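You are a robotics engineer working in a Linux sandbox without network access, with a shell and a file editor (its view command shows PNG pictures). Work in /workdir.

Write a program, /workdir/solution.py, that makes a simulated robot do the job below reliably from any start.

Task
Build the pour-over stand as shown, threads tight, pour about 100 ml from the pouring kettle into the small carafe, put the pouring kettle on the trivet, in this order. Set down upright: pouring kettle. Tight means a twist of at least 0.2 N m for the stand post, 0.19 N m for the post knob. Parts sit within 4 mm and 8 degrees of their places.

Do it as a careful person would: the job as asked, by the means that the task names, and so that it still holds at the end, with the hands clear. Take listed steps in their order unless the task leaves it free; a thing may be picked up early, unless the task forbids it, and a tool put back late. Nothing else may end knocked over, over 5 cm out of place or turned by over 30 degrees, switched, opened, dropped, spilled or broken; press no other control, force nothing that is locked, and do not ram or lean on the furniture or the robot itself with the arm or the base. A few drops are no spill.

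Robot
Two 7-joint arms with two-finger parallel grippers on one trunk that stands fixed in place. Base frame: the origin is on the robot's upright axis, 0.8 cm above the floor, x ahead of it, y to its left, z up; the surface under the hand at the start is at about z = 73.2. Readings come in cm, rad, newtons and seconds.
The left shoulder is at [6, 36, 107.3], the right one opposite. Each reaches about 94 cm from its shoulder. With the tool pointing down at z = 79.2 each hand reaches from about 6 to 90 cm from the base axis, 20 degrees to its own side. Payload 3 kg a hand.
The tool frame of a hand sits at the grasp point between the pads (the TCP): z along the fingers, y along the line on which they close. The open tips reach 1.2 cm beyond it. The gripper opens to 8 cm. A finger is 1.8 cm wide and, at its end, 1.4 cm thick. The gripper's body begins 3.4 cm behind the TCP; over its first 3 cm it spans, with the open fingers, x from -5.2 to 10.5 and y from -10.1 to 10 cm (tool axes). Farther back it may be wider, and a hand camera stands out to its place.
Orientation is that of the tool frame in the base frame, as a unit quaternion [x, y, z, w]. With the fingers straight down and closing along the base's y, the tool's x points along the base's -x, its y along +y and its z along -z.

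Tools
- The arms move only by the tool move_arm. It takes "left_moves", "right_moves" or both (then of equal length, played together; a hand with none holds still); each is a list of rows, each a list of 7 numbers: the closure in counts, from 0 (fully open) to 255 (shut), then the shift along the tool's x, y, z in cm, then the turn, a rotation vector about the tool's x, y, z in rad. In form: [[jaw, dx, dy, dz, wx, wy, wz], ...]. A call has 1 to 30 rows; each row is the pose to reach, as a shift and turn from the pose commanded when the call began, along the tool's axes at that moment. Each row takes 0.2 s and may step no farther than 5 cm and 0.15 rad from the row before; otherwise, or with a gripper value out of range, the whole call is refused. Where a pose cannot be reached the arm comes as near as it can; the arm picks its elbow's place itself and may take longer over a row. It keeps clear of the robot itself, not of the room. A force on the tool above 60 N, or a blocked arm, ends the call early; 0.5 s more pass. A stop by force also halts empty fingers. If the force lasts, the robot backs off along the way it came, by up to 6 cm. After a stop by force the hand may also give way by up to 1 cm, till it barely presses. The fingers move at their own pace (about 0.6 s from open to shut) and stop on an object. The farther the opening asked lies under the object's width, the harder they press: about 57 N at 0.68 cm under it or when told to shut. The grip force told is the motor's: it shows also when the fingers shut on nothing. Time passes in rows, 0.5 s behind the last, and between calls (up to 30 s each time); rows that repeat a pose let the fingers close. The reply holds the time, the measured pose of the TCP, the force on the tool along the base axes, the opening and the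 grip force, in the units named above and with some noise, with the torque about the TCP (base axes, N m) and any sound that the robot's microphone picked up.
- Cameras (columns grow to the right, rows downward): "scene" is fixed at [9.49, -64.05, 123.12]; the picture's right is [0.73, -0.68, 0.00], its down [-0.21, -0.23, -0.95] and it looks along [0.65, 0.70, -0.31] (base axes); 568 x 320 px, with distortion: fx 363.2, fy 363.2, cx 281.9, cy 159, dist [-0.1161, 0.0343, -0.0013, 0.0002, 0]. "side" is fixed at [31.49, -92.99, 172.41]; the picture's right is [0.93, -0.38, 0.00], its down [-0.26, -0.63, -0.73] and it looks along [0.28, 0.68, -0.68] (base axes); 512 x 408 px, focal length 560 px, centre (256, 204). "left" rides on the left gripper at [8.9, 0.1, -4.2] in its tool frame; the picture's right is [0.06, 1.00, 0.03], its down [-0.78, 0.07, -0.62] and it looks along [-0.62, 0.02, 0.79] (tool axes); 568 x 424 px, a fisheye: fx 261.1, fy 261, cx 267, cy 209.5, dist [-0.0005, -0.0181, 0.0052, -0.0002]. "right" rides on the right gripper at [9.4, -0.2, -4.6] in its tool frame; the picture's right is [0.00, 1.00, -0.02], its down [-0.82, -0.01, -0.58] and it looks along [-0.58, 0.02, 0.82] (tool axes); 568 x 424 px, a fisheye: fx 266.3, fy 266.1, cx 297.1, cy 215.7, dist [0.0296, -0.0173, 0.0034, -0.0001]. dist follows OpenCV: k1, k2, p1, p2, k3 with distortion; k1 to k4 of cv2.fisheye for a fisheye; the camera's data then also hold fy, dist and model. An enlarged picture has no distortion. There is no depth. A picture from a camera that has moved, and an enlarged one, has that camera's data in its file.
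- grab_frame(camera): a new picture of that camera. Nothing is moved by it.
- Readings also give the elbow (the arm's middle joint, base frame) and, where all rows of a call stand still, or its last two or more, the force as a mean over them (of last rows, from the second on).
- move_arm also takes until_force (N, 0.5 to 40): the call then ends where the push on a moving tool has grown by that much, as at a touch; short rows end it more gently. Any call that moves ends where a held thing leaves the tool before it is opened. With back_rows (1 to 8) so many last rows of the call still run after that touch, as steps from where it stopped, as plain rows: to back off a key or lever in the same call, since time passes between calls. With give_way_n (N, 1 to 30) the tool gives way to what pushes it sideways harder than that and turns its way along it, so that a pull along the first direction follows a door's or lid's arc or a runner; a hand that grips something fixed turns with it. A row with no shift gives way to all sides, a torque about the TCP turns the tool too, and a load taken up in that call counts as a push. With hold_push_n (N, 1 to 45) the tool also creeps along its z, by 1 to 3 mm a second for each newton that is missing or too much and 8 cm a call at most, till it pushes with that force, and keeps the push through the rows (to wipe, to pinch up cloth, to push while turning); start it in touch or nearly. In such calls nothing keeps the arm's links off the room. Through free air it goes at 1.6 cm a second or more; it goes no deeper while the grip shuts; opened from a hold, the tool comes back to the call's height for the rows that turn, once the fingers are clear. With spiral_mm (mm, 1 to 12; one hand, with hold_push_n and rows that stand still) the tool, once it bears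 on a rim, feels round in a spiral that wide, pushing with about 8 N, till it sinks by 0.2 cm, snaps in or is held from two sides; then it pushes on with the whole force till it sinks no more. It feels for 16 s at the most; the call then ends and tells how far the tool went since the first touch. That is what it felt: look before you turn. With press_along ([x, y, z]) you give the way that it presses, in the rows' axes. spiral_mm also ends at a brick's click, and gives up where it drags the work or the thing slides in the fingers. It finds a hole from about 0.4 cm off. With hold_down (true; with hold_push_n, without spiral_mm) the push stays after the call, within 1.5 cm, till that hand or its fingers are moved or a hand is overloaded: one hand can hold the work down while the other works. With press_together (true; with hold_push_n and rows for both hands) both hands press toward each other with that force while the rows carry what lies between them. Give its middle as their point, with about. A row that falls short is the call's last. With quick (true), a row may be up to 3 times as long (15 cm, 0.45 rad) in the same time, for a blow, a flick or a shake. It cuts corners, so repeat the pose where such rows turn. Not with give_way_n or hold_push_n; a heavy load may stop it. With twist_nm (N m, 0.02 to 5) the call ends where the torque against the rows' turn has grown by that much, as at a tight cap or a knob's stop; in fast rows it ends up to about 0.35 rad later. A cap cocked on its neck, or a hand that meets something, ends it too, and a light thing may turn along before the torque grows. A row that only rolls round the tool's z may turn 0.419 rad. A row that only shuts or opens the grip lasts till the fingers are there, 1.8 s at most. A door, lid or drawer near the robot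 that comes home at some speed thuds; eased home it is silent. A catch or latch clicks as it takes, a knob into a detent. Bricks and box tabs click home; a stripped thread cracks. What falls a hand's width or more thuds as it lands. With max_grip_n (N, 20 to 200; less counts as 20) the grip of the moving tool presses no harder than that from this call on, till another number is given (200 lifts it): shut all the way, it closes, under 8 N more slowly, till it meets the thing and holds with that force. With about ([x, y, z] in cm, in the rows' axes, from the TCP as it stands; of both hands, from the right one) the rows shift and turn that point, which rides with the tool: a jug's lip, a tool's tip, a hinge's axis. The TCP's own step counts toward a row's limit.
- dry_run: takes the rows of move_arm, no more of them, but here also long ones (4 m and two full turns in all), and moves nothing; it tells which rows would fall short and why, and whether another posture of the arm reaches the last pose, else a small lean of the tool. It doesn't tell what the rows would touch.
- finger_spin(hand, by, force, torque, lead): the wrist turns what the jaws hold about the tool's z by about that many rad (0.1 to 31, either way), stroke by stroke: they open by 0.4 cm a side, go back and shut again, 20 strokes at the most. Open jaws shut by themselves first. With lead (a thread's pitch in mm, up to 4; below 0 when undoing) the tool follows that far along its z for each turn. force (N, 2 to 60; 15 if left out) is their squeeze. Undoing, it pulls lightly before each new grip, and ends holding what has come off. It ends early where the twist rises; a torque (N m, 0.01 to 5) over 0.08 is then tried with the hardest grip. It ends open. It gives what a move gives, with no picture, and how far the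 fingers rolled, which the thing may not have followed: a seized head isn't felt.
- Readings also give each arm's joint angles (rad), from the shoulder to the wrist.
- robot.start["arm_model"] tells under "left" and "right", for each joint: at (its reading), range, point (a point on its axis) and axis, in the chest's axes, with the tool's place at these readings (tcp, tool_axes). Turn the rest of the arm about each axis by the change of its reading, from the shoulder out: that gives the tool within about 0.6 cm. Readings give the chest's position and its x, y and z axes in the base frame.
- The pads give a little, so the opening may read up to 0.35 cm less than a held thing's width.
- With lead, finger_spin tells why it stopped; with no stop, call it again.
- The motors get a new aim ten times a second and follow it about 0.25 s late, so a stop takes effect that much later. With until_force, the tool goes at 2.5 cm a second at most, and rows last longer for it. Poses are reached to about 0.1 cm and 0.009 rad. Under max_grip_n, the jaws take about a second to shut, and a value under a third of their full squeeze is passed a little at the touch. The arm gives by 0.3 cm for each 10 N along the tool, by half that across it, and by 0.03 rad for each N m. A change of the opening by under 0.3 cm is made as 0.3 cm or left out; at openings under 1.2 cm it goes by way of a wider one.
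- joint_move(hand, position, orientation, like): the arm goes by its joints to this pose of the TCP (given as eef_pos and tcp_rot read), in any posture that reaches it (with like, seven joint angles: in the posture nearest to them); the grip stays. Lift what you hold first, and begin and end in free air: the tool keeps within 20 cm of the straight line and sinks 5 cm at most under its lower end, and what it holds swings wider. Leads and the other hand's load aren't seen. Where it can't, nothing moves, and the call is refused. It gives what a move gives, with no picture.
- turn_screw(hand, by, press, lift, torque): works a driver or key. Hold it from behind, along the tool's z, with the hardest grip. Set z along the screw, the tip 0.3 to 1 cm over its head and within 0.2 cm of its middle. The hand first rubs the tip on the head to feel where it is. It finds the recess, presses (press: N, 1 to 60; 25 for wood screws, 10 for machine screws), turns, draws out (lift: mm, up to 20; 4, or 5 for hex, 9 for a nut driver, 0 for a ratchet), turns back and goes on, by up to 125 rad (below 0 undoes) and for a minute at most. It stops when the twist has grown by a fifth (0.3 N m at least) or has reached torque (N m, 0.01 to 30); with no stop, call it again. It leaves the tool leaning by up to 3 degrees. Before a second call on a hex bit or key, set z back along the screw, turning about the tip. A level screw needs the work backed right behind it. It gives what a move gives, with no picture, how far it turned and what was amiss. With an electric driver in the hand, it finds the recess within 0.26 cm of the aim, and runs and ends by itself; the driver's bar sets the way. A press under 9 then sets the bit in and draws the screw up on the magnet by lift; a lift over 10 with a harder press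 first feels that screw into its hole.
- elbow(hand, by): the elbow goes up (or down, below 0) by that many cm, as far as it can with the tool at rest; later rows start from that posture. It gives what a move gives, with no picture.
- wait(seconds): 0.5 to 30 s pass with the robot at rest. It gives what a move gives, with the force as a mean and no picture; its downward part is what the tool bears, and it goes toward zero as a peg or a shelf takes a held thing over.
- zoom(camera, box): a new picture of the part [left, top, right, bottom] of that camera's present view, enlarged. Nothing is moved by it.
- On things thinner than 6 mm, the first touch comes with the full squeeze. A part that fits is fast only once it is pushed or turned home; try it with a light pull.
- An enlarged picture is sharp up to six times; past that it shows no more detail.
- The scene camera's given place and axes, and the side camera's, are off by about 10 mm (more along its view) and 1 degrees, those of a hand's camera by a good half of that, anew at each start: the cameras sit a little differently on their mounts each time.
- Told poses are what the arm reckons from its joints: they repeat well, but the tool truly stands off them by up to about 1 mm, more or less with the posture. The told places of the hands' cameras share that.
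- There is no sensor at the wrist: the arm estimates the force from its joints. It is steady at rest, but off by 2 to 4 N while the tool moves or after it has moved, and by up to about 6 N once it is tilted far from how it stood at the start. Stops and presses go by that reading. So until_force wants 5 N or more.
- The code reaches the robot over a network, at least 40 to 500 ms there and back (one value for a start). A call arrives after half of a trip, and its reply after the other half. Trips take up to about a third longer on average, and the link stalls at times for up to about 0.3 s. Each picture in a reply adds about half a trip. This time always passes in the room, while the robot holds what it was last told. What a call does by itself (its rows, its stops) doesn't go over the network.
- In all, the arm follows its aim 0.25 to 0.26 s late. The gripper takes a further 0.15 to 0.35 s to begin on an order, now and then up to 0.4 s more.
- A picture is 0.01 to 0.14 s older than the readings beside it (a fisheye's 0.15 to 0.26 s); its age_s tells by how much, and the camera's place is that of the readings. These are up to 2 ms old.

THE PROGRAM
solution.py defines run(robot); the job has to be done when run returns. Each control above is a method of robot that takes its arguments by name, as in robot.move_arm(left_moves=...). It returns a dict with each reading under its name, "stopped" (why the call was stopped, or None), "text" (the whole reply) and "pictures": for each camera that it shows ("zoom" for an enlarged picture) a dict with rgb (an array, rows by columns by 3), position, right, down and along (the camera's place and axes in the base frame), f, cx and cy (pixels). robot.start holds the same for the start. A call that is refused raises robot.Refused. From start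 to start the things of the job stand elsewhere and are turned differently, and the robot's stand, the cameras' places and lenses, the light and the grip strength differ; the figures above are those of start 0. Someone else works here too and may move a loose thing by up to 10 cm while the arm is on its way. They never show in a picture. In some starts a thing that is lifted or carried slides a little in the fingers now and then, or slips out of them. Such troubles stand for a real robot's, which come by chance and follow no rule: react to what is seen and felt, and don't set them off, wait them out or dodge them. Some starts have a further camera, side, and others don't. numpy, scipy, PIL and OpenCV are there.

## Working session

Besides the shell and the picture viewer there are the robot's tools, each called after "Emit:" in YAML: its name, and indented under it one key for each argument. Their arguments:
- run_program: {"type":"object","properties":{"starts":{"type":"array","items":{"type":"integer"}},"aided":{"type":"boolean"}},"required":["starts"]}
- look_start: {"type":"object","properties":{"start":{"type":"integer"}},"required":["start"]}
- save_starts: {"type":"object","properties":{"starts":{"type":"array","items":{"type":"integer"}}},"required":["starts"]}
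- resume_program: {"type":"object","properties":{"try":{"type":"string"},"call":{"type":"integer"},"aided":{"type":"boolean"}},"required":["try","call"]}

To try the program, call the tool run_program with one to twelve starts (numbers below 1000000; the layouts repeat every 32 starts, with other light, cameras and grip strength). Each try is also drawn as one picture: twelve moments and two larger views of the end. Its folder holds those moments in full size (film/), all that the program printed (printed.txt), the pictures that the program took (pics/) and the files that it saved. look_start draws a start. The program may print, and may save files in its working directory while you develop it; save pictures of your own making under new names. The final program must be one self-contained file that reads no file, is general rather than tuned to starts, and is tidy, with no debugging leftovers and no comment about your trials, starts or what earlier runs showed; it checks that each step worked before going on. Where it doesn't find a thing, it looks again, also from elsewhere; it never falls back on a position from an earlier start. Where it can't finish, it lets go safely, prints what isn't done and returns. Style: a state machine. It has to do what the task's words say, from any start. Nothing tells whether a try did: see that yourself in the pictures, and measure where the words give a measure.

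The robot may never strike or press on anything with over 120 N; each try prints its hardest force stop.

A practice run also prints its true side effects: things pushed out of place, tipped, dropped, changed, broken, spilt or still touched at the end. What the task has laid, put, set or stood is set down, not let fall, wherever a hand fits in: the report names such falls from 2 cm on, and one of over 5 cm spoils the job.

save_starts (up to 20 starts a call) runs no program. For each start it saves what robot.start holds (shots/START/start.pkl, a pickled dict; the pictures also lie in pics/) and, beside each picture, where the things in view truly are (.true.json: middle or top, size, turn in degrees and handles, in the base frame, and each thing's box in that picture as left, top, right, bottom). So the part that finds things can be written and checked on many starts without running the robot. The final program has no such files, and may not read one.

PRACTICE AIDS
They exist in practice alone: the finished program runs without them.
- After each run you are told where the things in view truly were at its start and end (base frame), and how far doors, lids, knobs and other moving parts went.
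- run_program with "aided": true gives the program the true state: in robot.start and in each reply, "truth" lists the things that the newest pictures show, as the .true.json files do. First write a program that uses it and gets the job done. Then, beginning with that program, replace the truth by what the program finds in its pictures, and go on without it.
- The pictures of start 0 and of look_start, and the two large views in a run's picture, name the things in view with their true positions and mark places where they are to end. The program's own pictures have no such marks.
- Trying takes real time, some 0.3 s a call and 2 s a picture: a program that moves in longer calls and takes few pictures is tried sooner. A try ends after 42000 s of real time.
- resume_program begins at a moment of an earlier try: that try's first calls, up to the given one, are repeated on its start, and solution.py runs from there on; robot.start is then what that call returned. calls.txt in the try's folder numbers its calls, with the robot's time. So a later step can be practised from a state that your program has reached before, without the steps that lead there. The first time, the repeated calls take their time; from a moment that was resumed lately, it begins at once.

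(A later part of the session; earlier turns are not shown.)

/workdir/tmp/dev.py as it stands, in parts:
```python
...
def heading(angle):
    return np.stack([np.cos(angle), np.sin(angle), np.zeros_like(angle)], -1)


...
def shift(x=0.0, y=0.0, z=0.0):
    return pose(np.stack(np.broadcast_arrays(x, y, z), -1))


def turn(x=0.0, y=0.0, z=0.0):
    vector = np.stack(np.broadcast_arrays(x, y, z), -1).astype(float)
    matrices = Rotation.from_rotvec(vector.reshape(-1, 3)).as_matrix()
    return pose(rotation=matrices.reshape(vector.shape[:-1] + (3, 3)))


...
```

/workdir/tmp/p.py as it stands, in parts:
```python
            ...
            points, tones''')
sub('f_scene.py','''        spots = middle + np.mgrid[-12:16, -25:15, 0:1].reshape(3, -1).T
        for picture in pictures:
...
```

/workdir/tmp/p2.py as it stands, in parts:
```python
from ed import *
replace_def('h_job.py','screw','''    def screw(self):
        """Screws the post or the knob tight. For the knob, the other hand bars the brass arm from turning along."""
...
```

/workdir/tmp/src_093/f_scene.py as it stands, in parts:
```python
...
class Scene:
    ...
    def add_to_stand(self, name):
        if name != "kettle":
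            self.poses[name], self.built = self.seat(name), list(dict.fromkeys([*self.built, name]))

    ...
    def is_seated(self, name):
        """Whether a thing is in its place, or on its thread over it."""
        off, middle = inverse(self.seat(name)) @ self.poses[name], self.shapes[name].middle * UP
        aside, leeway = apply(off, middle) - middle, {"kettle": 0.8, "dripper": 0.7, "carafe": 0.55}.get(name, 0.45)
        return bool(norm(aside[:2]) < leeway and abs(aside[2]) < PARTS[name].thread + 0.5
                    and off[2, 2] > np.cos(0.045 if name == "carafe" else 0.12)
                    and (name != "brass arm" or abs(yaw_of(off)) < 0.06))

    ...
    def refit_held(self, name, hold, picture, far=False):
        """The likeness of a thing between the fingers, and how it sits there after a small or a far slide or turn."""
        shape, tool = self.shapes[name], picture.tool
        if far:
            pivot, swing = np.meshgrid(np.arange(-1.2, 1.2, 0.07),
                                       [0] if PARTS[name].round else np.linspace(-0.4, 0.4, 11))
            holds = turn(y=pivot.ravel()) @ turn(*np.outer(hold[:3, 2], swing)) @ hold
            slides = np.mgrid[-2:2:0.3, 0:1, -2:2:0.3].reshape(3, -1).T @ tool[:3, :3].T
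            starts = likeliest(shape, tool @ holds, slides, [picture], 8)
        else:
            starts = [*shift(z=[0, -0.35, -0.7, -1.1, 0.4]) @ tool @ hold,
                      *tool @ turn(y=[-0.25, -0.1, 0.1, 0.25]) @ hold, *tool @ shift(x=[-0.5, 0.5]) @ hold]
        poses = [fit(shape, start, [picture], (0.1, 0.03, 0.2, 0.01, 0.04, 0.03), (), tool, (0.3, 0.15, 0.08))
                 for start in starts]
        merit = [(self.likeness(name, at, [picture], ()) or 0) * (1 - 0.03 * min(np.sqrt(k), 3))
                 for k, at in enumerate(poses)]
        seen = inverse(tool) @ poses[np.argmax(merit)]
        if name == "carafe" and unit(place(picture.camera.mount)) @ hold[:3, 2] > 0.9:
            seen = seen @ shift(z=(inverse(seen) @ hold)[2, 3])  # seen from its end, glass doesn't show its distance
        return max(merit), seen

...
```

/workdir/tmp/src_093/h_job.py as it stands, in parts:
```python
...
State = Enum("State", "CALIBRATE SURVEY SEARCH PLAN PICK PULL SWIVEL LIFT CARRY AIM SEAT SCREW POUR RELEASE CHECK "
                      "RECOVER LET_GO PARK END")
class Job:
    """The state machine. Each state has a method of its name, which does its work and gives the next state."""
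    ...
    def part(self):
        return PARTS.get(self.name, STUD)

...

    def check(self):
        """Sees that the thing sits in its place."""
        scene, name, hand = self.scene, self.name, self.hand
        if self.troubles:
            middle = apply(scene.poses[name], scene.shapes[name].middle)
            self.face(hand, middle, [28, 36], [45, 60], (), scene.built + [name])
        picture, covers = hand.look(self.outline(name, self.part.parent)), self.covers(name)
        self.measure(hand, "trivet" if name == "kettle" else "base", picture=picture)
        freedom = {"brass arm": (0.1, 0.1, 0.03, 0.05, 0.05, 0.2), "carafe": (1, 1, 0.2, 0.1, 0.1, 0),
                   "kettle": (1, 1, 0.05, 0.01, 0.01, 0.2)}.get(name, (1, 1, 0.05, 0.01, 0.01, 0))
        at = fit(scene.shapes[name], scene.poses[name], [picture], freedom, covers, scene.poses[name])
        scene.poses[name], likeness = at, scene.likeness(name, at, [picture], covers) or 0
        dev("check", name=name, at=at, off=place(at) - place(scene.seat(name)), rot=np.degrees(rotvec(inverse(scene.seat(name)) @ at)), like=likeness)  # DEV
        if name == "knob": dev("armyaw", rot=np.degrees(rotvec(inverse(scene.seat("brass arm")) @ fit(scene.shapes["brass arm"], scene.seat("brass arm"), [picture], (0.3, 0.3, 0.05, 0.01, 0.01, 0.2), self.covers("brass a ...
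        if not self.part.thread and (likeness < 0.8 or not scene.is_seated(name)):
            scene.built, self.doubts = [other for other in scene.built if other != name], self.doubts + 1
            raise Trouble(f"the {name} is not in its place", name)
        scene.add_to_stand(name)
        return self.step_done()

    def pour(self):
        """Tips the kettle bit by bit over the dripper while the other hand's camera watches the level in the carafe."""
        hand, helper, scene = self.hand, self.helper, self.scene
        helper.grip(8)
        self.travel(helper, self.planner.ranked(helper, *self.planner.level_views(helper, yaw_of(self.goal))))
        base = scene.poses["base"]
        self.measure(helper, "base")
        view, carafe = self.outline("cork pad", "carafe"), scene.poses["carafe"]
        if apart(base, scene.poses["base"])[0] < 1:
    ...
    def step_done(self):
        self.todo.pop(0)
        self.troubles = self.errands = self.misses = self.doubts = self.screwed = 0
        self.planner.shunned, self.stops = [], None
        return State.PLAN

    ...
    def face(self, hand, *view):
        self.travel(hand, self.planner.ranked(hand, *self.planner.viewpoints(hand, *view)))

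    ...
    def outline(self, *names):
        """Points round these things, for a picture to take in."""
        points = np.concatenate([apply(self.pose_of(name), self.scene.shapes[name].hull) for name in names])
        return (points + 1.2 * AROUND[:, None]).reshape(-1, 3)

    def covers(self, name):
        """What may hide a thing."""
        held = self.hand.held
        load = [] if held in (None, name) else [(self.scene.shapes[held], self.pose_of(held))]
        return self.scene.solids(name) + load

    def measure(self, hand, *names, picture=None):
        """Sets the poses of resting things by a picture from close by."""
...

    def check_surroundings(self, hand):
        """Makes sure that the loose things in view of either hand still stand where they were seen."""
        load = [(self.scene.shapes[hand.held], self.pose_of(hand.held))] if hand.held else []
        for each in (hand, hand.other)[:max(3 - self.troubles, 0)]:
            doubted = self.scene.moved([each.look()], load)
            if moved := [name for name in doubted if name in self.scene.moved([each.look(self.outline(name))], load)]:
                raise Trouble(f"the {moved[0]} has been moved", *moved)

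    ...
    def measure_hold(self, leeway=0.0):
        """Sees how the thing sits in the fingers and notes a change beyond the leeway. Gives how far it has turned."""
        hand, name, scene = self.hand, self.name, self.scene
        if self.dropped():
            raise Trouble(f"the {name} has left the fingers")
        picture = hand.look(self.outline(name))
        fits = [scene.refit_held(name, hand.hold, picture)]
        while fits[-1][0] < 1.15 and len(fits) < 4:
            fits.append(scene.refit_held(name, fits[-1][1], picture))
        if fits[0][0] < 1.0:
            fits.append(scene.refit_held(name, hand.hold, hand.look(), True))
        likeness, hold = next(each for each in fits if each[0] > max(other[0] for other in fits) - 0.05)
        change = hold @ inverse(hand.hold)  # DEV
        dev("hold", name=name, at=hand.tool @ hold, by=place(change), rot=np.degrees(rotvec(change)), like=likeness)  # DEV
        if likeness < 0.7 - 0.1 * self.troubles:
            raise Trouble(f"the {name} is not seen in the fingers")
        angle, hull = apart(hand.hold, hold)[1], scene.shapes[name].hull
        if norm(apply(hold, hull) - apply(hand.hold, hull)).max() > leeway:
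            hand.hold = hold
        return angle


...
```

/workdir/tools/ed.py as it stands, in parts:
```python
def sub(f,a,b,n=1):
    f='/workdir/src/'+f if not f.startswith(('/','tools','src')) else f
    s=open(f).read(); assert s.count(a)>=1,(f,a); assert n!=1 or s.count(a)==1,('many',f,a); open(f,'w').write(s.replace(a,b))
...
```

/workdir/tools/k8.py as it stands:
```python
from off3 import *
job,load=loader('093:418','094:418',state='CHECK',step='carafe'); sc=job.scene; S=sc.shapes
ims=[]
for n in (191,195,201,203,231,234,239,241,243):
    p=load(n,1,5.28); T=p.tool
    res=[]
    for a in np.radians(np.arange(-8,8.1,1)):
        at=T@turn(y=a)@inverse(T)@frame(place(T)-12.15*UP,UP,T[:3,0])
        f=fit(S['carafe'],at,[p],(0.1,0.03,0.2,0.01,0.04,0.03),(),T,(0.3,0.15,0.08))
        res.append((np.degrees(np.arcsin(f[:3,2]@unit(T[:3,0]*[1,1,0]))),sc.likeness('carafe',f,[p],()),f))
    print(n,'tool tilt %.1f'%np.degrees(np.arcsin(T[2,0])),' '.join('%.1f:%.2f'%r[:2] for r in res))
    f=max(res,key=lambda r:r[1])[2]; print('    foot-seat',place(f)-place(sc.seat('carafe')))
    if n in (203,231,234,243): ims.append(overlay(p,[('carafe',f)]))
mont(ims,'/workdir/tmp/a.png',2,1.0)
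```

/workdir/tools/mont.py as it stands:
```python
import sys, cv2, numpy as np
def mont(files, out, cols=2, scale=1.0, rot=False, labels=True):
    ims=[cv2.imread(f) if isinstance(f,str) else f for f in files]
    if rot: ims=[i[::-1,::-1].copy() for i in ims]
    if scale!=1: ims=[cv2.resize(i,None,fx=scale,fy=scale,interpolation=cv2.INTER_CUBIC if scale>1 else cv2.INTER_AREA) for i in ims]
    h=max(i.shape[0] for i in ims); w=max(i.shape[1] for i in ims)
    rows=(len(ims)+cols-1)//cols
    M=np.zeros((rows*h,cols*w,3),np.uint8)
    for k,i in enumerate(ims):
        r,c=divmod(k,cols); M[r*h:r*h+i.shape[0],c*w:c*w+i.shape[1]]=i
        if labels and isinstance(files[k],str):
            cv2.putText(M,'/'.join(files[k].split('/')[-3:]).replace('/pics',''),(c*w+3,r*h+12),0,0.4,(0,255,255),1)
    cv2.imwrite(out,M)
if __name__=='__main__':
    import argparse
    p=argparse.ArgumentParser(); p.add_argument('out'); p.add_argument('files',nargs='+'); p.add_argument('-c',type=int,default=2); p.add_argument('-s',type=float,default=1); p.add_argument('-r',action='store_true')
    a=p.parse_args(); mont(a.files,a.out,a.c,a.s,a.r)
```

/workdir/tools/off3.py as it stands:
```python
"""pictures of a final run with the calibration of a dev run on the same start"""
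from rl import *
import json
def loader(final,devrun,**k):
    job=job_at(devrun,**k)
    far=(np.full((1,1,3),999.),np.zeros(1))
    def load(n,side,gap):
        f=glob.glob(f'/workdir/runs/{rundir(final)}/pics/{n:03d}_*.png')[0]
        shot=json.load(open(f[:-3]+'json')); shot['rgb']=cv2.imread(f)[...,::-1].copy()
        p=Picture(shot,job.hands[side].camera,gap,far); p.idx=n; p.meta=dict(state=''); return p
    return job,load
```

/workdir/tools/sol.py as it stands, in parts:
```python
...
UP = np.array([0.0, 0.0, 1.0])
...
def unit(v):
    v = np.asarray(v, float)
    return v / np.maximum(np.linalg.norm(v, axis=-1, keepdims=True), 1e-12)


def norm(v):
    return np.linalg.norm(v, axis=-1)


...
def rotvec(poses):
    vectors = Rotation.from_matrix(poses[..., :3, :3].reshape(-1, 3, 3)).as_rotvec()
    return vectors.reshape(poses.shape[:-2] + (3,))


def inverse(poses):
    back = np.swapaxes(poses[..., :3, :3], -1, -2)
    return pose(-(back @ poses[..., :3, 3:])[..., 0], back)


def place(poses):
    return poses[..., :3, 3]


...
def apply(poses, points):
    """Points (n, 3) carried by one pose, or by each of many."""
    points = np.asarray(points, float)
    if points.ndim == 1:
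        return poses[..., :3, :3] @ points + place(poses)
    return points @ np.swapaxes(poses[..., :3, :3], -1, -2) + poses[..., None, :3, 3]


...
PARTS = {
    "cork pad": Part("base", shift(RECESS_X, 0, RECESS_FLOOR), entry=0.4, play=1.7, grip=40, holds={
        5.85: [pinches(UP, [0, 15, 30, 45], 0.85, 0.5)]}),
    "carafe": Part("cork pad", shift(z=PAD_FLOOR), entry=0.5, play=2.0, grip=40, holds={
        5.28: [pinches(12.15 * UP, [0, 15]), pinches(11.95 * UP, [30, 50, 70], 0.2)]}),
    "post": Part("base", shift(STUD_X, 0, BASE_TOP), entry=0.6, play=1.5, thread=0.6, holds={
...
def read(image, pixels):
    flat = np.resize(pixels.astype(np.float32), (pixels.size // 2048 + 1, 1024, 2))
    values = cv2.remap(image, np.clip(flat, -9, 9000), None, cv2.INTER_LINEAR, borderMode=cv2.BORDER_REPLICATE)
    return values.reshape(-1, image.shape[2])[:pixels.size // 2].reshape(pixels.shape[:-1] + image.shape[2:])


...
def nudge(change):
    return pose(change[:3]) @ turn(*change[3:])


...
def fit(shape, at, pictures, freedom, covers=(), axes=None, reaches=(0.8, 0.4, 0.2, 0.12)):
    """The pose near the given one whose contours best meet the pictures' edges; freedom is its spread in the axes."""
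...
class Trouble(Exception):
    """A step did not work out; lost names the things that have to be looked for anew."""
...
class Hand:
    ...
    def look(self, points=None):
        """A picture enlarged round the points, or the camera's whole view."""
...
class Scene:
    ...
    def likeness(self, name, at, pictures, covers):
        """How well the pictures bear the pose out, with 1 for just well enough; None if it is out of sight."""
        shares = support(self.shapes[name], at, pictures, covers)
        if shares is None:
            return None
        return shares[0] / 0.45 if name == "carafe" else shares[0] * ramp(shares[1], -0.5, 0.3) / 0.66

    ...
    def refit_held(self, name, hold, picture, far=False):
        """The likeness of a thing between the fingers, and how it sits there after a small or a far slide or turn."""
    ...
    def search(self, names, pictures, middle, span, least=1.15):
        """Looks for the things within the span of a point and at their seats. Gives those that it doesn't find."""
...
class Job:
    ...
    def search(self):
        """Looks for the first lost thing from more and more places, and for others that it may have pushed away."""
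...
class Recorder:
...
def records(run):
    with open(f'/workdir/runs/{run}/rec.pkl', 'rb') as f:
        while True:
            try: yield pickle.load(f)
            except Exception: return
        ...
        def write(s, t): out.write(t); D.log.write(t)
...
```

View /workdir/tmp/a.png

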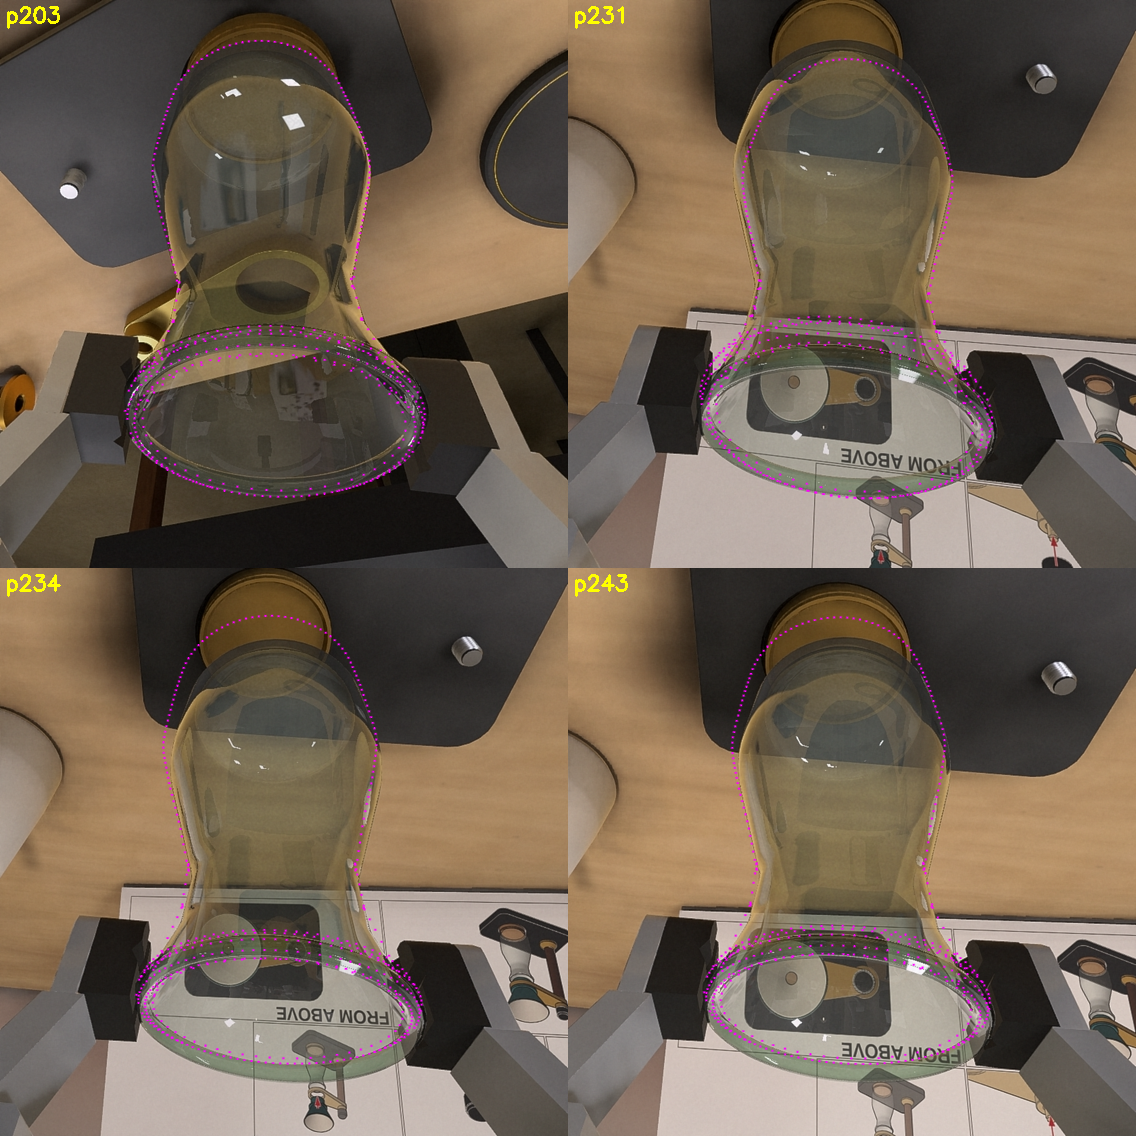

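```bash
cd /workdir/tools; cat > k9.py <<'EOF'
from off3 import *
job,load=loader('093:418','094:418',state='CHECK',step='carafe'); sc=job.scene; S=sc.shapes
ims=[]; g=np.random.default_rng(0)
for n in (203,231,234,239,241,243):
    p=load(n,1,5.28); T=p.tool; h0=inverse(PARTS['carafe'].grasps[0])
    best=(0,)
    for k in range(150):
        at=T@nudge(g.normal(0,1,6)*[.3,.03,.3,.03,.05,0])@h0
        f=fit(S['carafe'],at,[p],(0.2,0.03,0.2,0.04,0.04,0.03),(),T,(0.3,0.15,0.08)); l=sc.likeness('carafe',f,[p],())
        if l>best[0]: best=l,f
    c=inverse(T)@best[1]@inverse(h0); print(n,'%.2f'%best[0],place(c),np.degrees(rotvec(c)))
    h=h0
    for k in range(4):
        l,h=sc.refit_held('carafe',h,p); c=h@inverse(h0); print('     climb %.2f'%l,place(c),np.degrees(rotvec(c)))
EOF
python k9.py; cd ..; python - <<'EOF'
import glob,re,numpy as np
O=[];H=[];C=[]
for f in sorted(glob.glob('runs/0[5-9]*/log.txt')):
    for l in open(f):
        m=re.search(r'check p\d+ cork pad off=\[(.*?)\]',l)
        if m: O.append(np.linalg.norm(np.array(m[1].split(),float)[:2]))
        m=re.search(r'hold p\d+ carafe .* like=([\d.]+)',l)
        if m: H.append(float(m[1]))
        m=re.search(r'check p\d+ carafe off=\[(.*?)\] rot=\[(.*?)\] like=([\d.]+)',l)
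        if m:
            C.append((np.linalg.norm(np.array(m[1].split(),float)[:2]),np.linalg.norm(np.array(m[2].split(),float)[:2]),float(m[3])))
            if C[-1][1]>1.2 or C[-1][2]<1.55: print(f.split('/')[1],l.strip()[:120],'cork off %.2f'%(O[-1]))
q=[0,2,10,25,50,75,90,98,100]
print('cork off',len(O),np.percentile(O,q).round(2)); print('hold like',len(H),np.percentile(H,q).round(2)); print('check',len(C),np.percentile(C,q,axis=0).T.round(2))
EOF
```

```text
203 1.86 [ 0.21 -0.02 -0.04] [-0.   -0.95 -0.05]
     climb 1.79 [ 0.02 -0.   -0.  ] [ 0.08  0.05 -0.  ]
     climb 1.81 [ 0.04 -0.   -0.01] [ 0.13 -0.05 -0.01]
     climb 1.82 [ 0.06 -0.   -0.01] [ 0.17 -0.16 -0.02]
     climb 1.84 [ 0.08 -0.   -0.01] [ 0.18 -0.27 -0.02]
231 1.83 [-0.13 -0.01 -0.19] [-2.    2.12 -0.01]
     climb 1.23 [ 0.01 -0.03 -0.3 ] [-0.08  0.15  0.  ]
     climb 1.36 [ 0.02 -0.03 -0.29] [-0.19  0.23  0.01]
     climb 1.33 [ 0.02 -0.03 -0.29] [-0.29  0.24  0.01]
     climb 1.38 [ 0.03 -0.03 -0.29] [-0.39  0.21  0.02]
234 1.81 [-0.11 -0.01 -0.22] [-2.39  2.23  0.  ]
     climb 1.25 [-0.03 -0.   -0.31] [-0.08  0.56 -0.  ]
     climb 1.42 [-0.03 -0.   -0.3 ] [-0.16  0.94  0.  ]
     climb 1.44 [-0.02 -0.   -0.3 ] [-0.24  1.2   0.01]
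     climb 1.45 [-0.02  0.   -0.29] [-0.33  1.34  0.03]
239 1.76 [-0.04 -0.06 -0.23] [-2.34  1.75 -0.02]
     climb 1.23 [-0.03 -0.   -0.29] [-0.07 -0.04  0.  ]
     climb 1.37 [-0.02 -0.   -0.26] [-0.15 -0.07 -0.  ]
     climb 1.38 [-0.02 -0.   -0.25] [-0.23 -0.03 -0.  ]
     climb 1.40 [-0.01  0.   -0.24] [-0.31  0.05 -0.01]
241 1.76 [ 0.01 -0.01 -0.23] [-2.45  1.44 -0.  ]
     climb 1.27 [-0.02 -0.   -0.29] [-0.09  0.01  0.  ]
     climb 1.38 [-0.02 -0.   -0.26] [-0.17  0.03  0.  ]
     climb 1.37 [-0.02 -0.   -0.26] [-0.27  0.    0.  ]
     climb 1.38 [-0.01 -0.   -0.26] [-0.36 -0.02  0.  ]
243 1.81 [-0.   -0.09 -0.25] [-2.54  1.62  0.  ]
     climb 1.24 [-0.03 -0.   -0.31] [-0.07  0.09  0.  ]
     climb 1.35 [-0.03 -0.   -0.28] [-0.15  0.09 -0.  ]
     climb 1.37 [-0.02 -0.   -0.27] [-0.24  0.06 -0.  ]
     climb 1.38 [-0.03 -0.   -0.27] [-0.34  0.05 -0.  ]
051_start41 check p36 carafe off=[-0.03 -0.2   0.01] rot=[-0.28 -0.04 -0.  ] like=1.43 err=[ 0.24 -0.08 -0.26] cork off 0.19
053_start71 check p34 carafe off=[-0.14  0.15  0.  ] rot=[ 0.07 -0.02 -0.  ] like=0.52 err=[ 0.43 -1.36 -7.15] cork off 0.02
053_start71 check p52 carafe off=[ 0.19 -0.   -0.05] rot=[0.29 0.39 0.16] like=0.22 err=[  7.76 -33.43   4.4 ] cork off 0.02
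057_start105 check p36 carafe off=[-0.15 -0.81  0.27] rot=[ 1.5  -3.93 -0.24] like=1.86 err=[ 0.06  0.05 -0.22] cork off 0.05
059_start17 check p36 carafe off=[-0.12  0.02  0.01] rot=[-0.02 -0.24 -0.  ] like=1.45 err=[-0.02  0.17 -0.23] cork off 0.01
060_start49 check p37 carafe off=[-0.05 -0.02  0.01] rot=[-0.14 -0.01 -0.  ] like=1.53 err=[ 0.12  0.04 -0.25] cork off 0.00
060_start51 check p37 carafe off=[-0.04 -0.08  0.01] rot=[-0.21 -0.24 -0.  ] like=1.54 err=[ 0.04  0.09 -0.32] cork off 0.05
060_start53 check p37 carafe off=[-0.07  0.27  0.01] rot=[ 0.05 -0.02 -0.  ] like=1.46 err=[ 0.23 -0.44 -0.41] cork off 0.10
062_start53 check p0 carafe off=[-0.31  0.72  0.37] rot=[-1.36  3.16 -0.  ] like=1.78 err=[ 0.17 -0.33 -0.06] cork off 0.07
062_start53 check p3 carafe off=[-0.27  0.67  0.36] rot=[-1.01  3.33  0.15] like=1.9 err=[ 0.07 -0.31 -0.08] cork off 0.07
062_start53 check p14 carafe off=[-0.33  0.29  0.12] rot=[-2.66  1.63  0.01] like=1.84 err=[ 0.07 -0.   -0.31] cork off 0.07
062_start53 check p17 carafe off=[-0.47 -0.17  0.3 ] rot=[-3.33 -1.2   0.13] like=1.57 err=[ 0.01 -0.16 -0.13] cork off 0.07
063_start166 check p39 carafe off=[-0.07 -0.01  0.17] rot=[-1.28  0.13 -0.  ] like=1.71 err=[ 0.2  -0.13 -0.06] cork off 0.07
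065_start177 check p39 carafe off=[-0.07 -0.03  0.06] rot=[-0.94 -0.98 -0.  ] like=1.6 err=[ 0.07  0.14 -0.18] cork off 0.04
067_start194 check p57 carafe off=[-0.09 -0.1  -0.03] rot=[ 0.22 -1.41  0.  ] like=1.69 err=[-0.   -0.06 -0.43] cork off 0.09
067_start201 check p39 carafe off=[-0.16 -0.02  0.05] rot=[-0.85 -1.   -0.  ] like=1.57 err=[ 0.08 -0.1  -0.2 ] cork off 0.09
067_start209 check p37 carafe off=[-0.04 -0.08  0.08] rot=[-0.75 -1.07 -0.  ] like=1.55 err=[ 0.13  0.28 -0.33] cork off 0.03
083_start1039 check p78 carafe off=[-0.09 -0.03  0.1 ] rot=[-1.79  0.31 -0.  ] like=1.77 err=[ 0.23 -0.07 -0.1 ] cork off 0.08
083_start325 check p41 carafe off=[-0.12  0.13  0.17] rot=[-1.22  0.89 -0.  ] like=1.67 err=[ 0.13 -0.08 -0.22] cork off 0.06
cork off 132 [0.   0.02 0.03 0.05 0.09 0.13 0.22 0.41 0.84]
hold like 599 [1.32 1.58 1.71 1.78 1.83 1.88 1.92 2.01 2.09]
check 134 [[0.   0.01 0.04 0.07 0.11 0.17 0.28 0.58 0.82]
 [0.01 0.03 0.06 0.11 0.24 0.51 1.04 3.45 4.21]
 [0.22 1.44 1.58 1.66 1.72 1.82 1.86 1.91 1.94]]
```

```bash
cd /workdir/tools; cat > k10.py <<'EOF'
from rl import *
R=[]
for d in sorted(glob.glob('/workdir/runs/0[6-9]*/rec.pkl')):
    run=d.split('/')[-2]
    if run<'063': continue
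    cork=None
    for r in records(run):
        if r[0]=='dev' and r[1]=='check':
            k=r[2]
            if k['name']=='cork pad': cork=k['off']
            if k['name']=='carafe':
                if cork is not None: R.append([*cork[:2],*k['off'][:2],*np.degrees(k['at'][:2,2])])
                break
R=np.array(R); R=R[norm(R[:,:2])<.4]; print(len(R))
c,o,t=R[:,:2].ravel(),R[:,2:4].ravel(),R[:,4:].ravel()
print('corr cork~tilt %.2f slope %.2f'%(np.corrcoef(c,t)[0,1],c@t/(c@c)),'cork~off %.2f'%np.corrcoef(c,o)[0,1])
for r in R[np.argsort(-norm(R[:,4:]))[:10]]: print(r)
EOF
timeout 550 python k10.py
```

```text
30
corr cork~tilt 0.17 slope 1.48 cork~off -0.08
[-0.08 -0.01 -0.09 -0.03  1.76 -0.48]
[-0.03 -0.05 -0.12  0.13  1.32 -0.72]
[ 0.07 -0.02 -0.06  0.05  0.49 -0.96]
[ 0.15 -0.05 -0.1  -0.    0.98  0.41]
[-0.02 -0.08 -0.12  0.02  0.77 -0.23]
[ 0.03 -0.02 -0.12  0.07 -0.6   0.43]
[ 0.07 -0.07 -0.05 -0.1   0.67  0.32]
[-0.   -0.08 -0.25  0.06  0.64  0.13]
[ 0.03 -0.    0.03 -0.03 -0.13  0.63]
[ 0.05 -0.03  0.09 -0.1  -0.45 -0.34]
```

```bash
cd /workdir && PYTHONPATH=tools python - <<'EOF'
from ed import sub
sub('f_scene.py','''*tool @ shift(x=[-0.5, 0.5]) @ hold]
''','''*tool @ shift(x=[-0.5, 0.5]) @ hold]
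            if name == "carafe":  # the pads don't square up a thing that they hold by its rim
                starts += [*tool @ turn(*0.045 * heading(np.arange(8) * np.pi / 4).T) @ hold]
''')
sub('h_job.py','''        while fits[-1][0] < 1.15 and len(fits) < 4:''','''        while fits[-1][0] < (1.65 if name == "carafe" else 1.15) and len(fits) < 4:''')
EOF
python tools/build.py dev bad=9 out=tmp/dev.py && cd tools && sed -i 's/range(150)/range(1)/' k9.py && python k9.py | grep climb; cat holds.py
```

```text
2346 lines
     climb 1.79 [ 0.02 -0.   -0.  ] [ 0.08  0.05 -0.  ]
     climb 1.81 [ 0.04 -0.   -0.01] [ 0.13 -0.05 -0.01]
     climb 1.82 [ 0.06 -0.   -0.01] [ 0.17 -0.16 -0.02]
     climb 1.84 [ 0.08 -0.   -0.01] [ 0.18 -0.27 -0.02]
     climb 1.48 [-0.    0.    0.08] [-1.96  0.96  0.04]
     climb 1.69 [-0.01 -0.02 -0.24] [-2.1   1.5   0.06]
     climb 1.81 [-0.   -0.02 -0.24] [-2.17  1.53  0.08]
     climb 1.83 [-0.   -0.02 -0.24] [-2.22  1.53  0.09]
     climb 1.40 [0.01 0.   0.11] [-2.54  0.78 -0.  ]
     climb 1.71 [-0.04 -0.01 -0.25] [-2.48  1.73 -0.01]
     climb 1.80 [-0.04 -0.01 -0.24] [-2.45  1.81 -0.03]
     climb 1.81 [-0.05 -0.01 -0.24] [-2.43  1.86 -0.04]
     climb 1.41 [0.01 0.   0.11] [-2.56  0.83  0.  ]
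     climb 1.63 [-0.02 -0.   -0.24] [-2.47  1.65 -0.01]
     climb 1.73 [-0.02 -0.01 -0.24] [-2.41  1.66 -0.02]
     climb 1.75 [-0.01 -0.01 -0.24] [-2.36  1.64 -0.03]
     climb 1.40 [0.01 0.   0.09] [-2.59  0.85  0.  ]
     climb 1.62 [-0.02 -0.   -0.24] [-2.47  1.62 -0.01]
     climb 1.76 [-0.01 -0.01 -0.24] [-2.39  1.64 -0.01]
     climb 1.76 [-0.01 -0.01 -0.24] [-2.35  1.62 -0.01]
     climb 1.39 [-0.    0.   -0.09] [-1.93 -1.46 -0.01]
     climb 1.61 [-0.01  0.   -0.22] [-2.02  1.57  0.04]
     climb 1.81 [-0.02  0.   -0.24] [-2.06  1.65  0.05]
     climb 1.80 [-0.02 -0.   -0.24] [-2.08  1.66  0.05]
"""holds.py GLOB name: grasp, grip force, true tilts and hold likeness of each carry"""
from rl import *
for d in sorted(glob.glob(f'/workdir/runs/{sys.argv[1]}_*')):
    run=os.path.basename(d); cur=None; allc=[]
    for r in records(run):
        if r[0]=='snap':
            j=r[2]['job']; side=['left','right'][r[2]['hand']]
            if r[2]['state']=='CARRY' and j['name']==sys.argv[2]: cur=dict(g=j['grasp'],f=None,t=[],l=[]); allc.append(cur)
            elif r[2]['state'] not in ('AIM','POUR'): cur=None
        if cur is None: continue
        if r[0]=='call' and side+'_grasp_force' in r[3] and cur['f'] is None: cur['f']=(r[3][side+'_grasp_force'],r[3][side+'_finger_gap'])
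        if r[0]=='pic' and TN[sys.argv[2]] in r[2]['truth']: cur['t'].append(r[2]['truth'][TN[sys.argv[2]]]['tilt'])
        if r[0]=='dev' and r[1]=='hold': cur['l'].append(round(float(r[2]['like']),2))
    for c in allc: print(run,'z',c['g'][:3,2].round(2),'x',c['g'][:3,0].round(1),c['f'],'tilt',c['t'][:2],'like',c['l'][:3])
```

```bash
cd /workdir && PYTHONPATH=tools python - <<'EOF'
from ed import sub, replace_def
s=open('src/h_job.py').read()
a=s.index('    def check(self):'); b=s.index('    def pour(self):')
old=s[a:b]
devs=[l for l in old.splitlines() if '# DEV' in l]
new='''    def check(self):
        """Sees that the thing sits in its place. Glass shows its lean only across the view, so it gets two looks."""
        scene, name, hand = self.scene, self.name, self.hand
        middle, eyes = apply(scene.poses[name], scene.shapes[name].middle), []
        for _ in range(2 if name == "carafe" else 1):
            if self.troubles or eyes:
                self.face(hand, middle, [28, 36], [45, 60], eyes, scene.built + [name])
            picture = hand.look(self.outline(name, self.part.parent))
            if not self.shows_seated(picture):
                scene.built, self.doubts = [other for other in scene.built if other != name], self.doubts + 1
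                raise Trouble(f"the {name} is not in its place", name)
            eyes = [middle + UP + unit((picture.eye - middle) * [side, side, 0]) for side in (1, -1)]
        scene.add_to_stand(name)
        return self.step_done()

'''
s=s[:a]+new+s[b:]
open('src/h_job.py','w').write(s)
sub('h_job.py','''    def check_surroundings(self, hand):''','''    def shows_seated(self, picture):
        """Whether the picture shows the thing in its place. What has been screwed tight is known to be there."""
        scene, name = self.scene, self.name
        self.measure(self.hand, "trivet" if name == "kettle" else "base", picture=picture)
        freedom = {"brass arm": (0.1, 0.1, 0.03, 0.05, 0.05, 0.2), "carafe": (1, 1, 0.2, 0.1, 0.1, 0),
                   "kettle": (1, 1, 0.05, 0.01, 0.01, 0.2)}.get(name, (1, 1, 0.05, 0.01, 0.01, 0))
        at = fit(scene.shapes[name], scene.poses[name], [picture], freedom, self.covers(name), scene.poses[name])
        scene.poses[name], likeness = at, scene.likeness(name, at, [picture], self.covers(name)) or 0
'''+'\n'.join(devs)+'''
        return self.part.thread > 0 or (likeness >= 0.8 and scene.is_seated(name))

    def check_surroundings(self, hand):''')
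EOF
cat > tmp/exp_c.py <<'EOF'
def exp(job):
    job.todo=['carafe']; job.name='carafe'; job.hand=job.hands[1]; job.state=State.CHECK; job.troubles=2; job.doubts=0; job.stops=None
    Job.run(job)
EOF
grep -n "def move" -A12 src/f_scene.py; python tools/build.py dev bad=9 resume=094_start418 exp=exp_c.py; sed -n 213p runs/093_start418/calls.txt
```

```text
37:    def move(self, name, at):
38-        """Sets a thing's pose; all that is built goes along with a part of the stand."""
39-        for other in self.built if name in self.built else ():
40-            if other != name:
41-                self.poses[other] = at @ inverse(self.poses[name]) @ self.poses[other]
42-        self.poses[name] = at
43-
44-    def seat(self, name):
45-        return self.poses[PARTS[name].parent] @ PARTS[name].seat
46-
47-    def add_to_stand(self, name):
48-        if name != "kettle":
49-            self.poses[name], self.built = self.seat(name), list(dict.fromkeys([*self.built, name]))
--
176:    def moved(self, pictures, covers=()):
177-        """The loose things that should be in plain sight in the pictures, but are not where they were seen."""
178-        names = []
179-        for name in (name for name in LOOSE if name in self.poses and name not in self.built):
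180-            hull, hiding = apply(self.poses[name], self.shapes[name].hull), [*self.solids(name), *covers]
181-            showing = [picture for picture in pictures if in_sight(picture, hull, hiding).mean() > 0.7]
182-            at = self.refit(name, self.poses[name], showing, hiding, (0.5, 0.25))
183-            likeness = self.likeness(name, at, showing, hiding)
184-            if (likeness or 2) < 1.1: dev("around", name=name, like=likeness)  # DEV
185-            if likeness is not None and likeness < 0.8:
186-                names.append(name)
187-        return names
188-
2353 lines
213 400.5 s move_arm
```

```bash
cd /workdir; ls; ls runs | tail -15; wc -l src/*.py solution.py
```

```text
data
pics
runs
shots
solution.py
src
start0
tmp
tools
091_start440
091_start441
092_start409
093_start410
093_start411
093_start412
093_start413
093_start414
093_start415
093_start416
093_start417
093_start418
093_start419
094_start412
094_start418
   109 src/a_geometry.py
   131 src/b_shapes.py
   114 src/c_things.py
   366 src/d_vision.py
   213 src/e_kinematics.py
   288 src/f_scene.py
   426 src/g_planner.py
   641 src/h_job.py
    69 src/x_explore.py
    25 src/x_head.py
    69 src/z_dev.py
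  2353 solution.py
  4804 total
```

Emit:
resume_program:
  try: "093_start418"
  call: 213
  aided: true

```text
start 418: the program ran to its end; ended at 401 s after 0 calls; force stops 0; side effects: none; picture: runs/095_start418/film.png
truly, at the start (base frame, cm): cork pad middle [81.1, 22.1, 75.1], turned 99.0 degrees; small carafe middle [71.6, 21.5, 80.6], turned -105.0 degrees; brass arm middle [60.2, 0.7, 75.4], turned -90.0 degrees; cone dripper middle [81.3, 12.2, 78.0], turned 119.0 degrees; stand post middle [61.9, 26.5, 75.8], turned 69.0 degrees; post knob middle [58.4, 12.8, 75.4], turned -38.0 degrees; pouring kettle middle [81.5, -25.2, 79.5], turned 174.0 degrees; trivet top [61.4, -20.0, 75.1], turned -160.0 degrees; trivet middle [61.4, -20.0, 74.8], turned -70.0 degrees; stand base middle [71.9, -4.9, 75.9], turned -94.0 degrees
truly, at the end (base frame, cm): cork pad middle [71.7, -8.0, 76.5], turned -14.0 degrees; small carafe middle [72.0, -8.0, 83.2], turned -173.0 degrees; brass arm middle [60.2, 0.7, 75.4], turned -90.0 degrees; cone dripper middle [67.3, -32.7, 78.0], turned 59.0 degrees; stand post middle [61.9, 26.5, 75.8], turned 69.0 degrees; post knob middle [58.4, 12.8, 75.4], turned -38.0 degrees; pouring kettle middle [81.5, -25.2, 79.5], turned 174.0 degrees; trivet top [61.4, -20.0, 75.1], turned -160.0 degrees; stand base middle [71.9, -4.9, 75.9], turned -94.0 degrees; trivet middle [61.4, -20.0, 74.8], turned -70.0 degrees; pour-over stand leaflet middle [103.7, 2.2, 87.7], turned -87.0 degrees; sample box inner wall middle [67.6, -43.8, 74.6], turned to -0.0 degrees (shut 90.0, open 0.0); sample box wall top middle [67.4, -46.8, 74.6], turned to -0.0 degrees (shut 90.0, open 0.0)
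truly, parts that move: sample box inner wall turns from 90 (shut) to 0 (open) degrees: -0 at the start, -0 to -0 on the way, -0 at the end; sample box wall top turns from 90 (shut) to 0 (open) degrees: -0 at the start, -0 to -0 on the way, -0 at the end; sample box front wall turns from 90 (shut) to 0 (open) degrees: -0 at the start, -0 to -0 on the way, -0 at the end; sample box right front ear turns from 90 (shut) to 0 (open) degrees: -0 at the start, -0 to -0 on the way, -0 at the end; sample box left front ear turns from 90 (shut) to 0 (open) degrees: -0 at the start, -0 to -0 on the way, -0 at the end; sample box right side turns from 90 (shut) to 0 (open) degrees: -0 at the start, -0 to -0 on the way, -0 at the end; sample box right back ear turns from 90 (shut) to 0 (open) degrees: 0 at the start, 0 to 0 on the way, 0 at the end
Traceback (most recent call last):
  File "solution.py", line 2351, in run
    try: job.run(); print('poured %.0f' % job.poured, 'cpu %.0f' % time.process_time())
         ~~~~~~~^^
  File "solution.py", line 2350, in <lambda>
    if 'exp' in OPT: exec(open('/workdir/tmp/' + OPT['exp']).read(), globals()); job.run = lambda: exp(job)
                                                                                                   ~~~^^^^^
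  File "<string>", line 3, in exp
  File "solution.py", line 1677, in run
    self.state = self.advance()
                 ~~~~~~~~~~~~^^
  File "solution.py", line 2339, in traced
    pickle.dump(('snap', D.t, snapshot(job), D.calls), D.rec)
    ~~~~~~~~~~~^^^^^^^^^^^^^^^^^^^^^^^^^^^^^^^^^^^^^^^^^^^^^^
AttributeError: Can't get local object 'run.<locals>.<lambda>'
```

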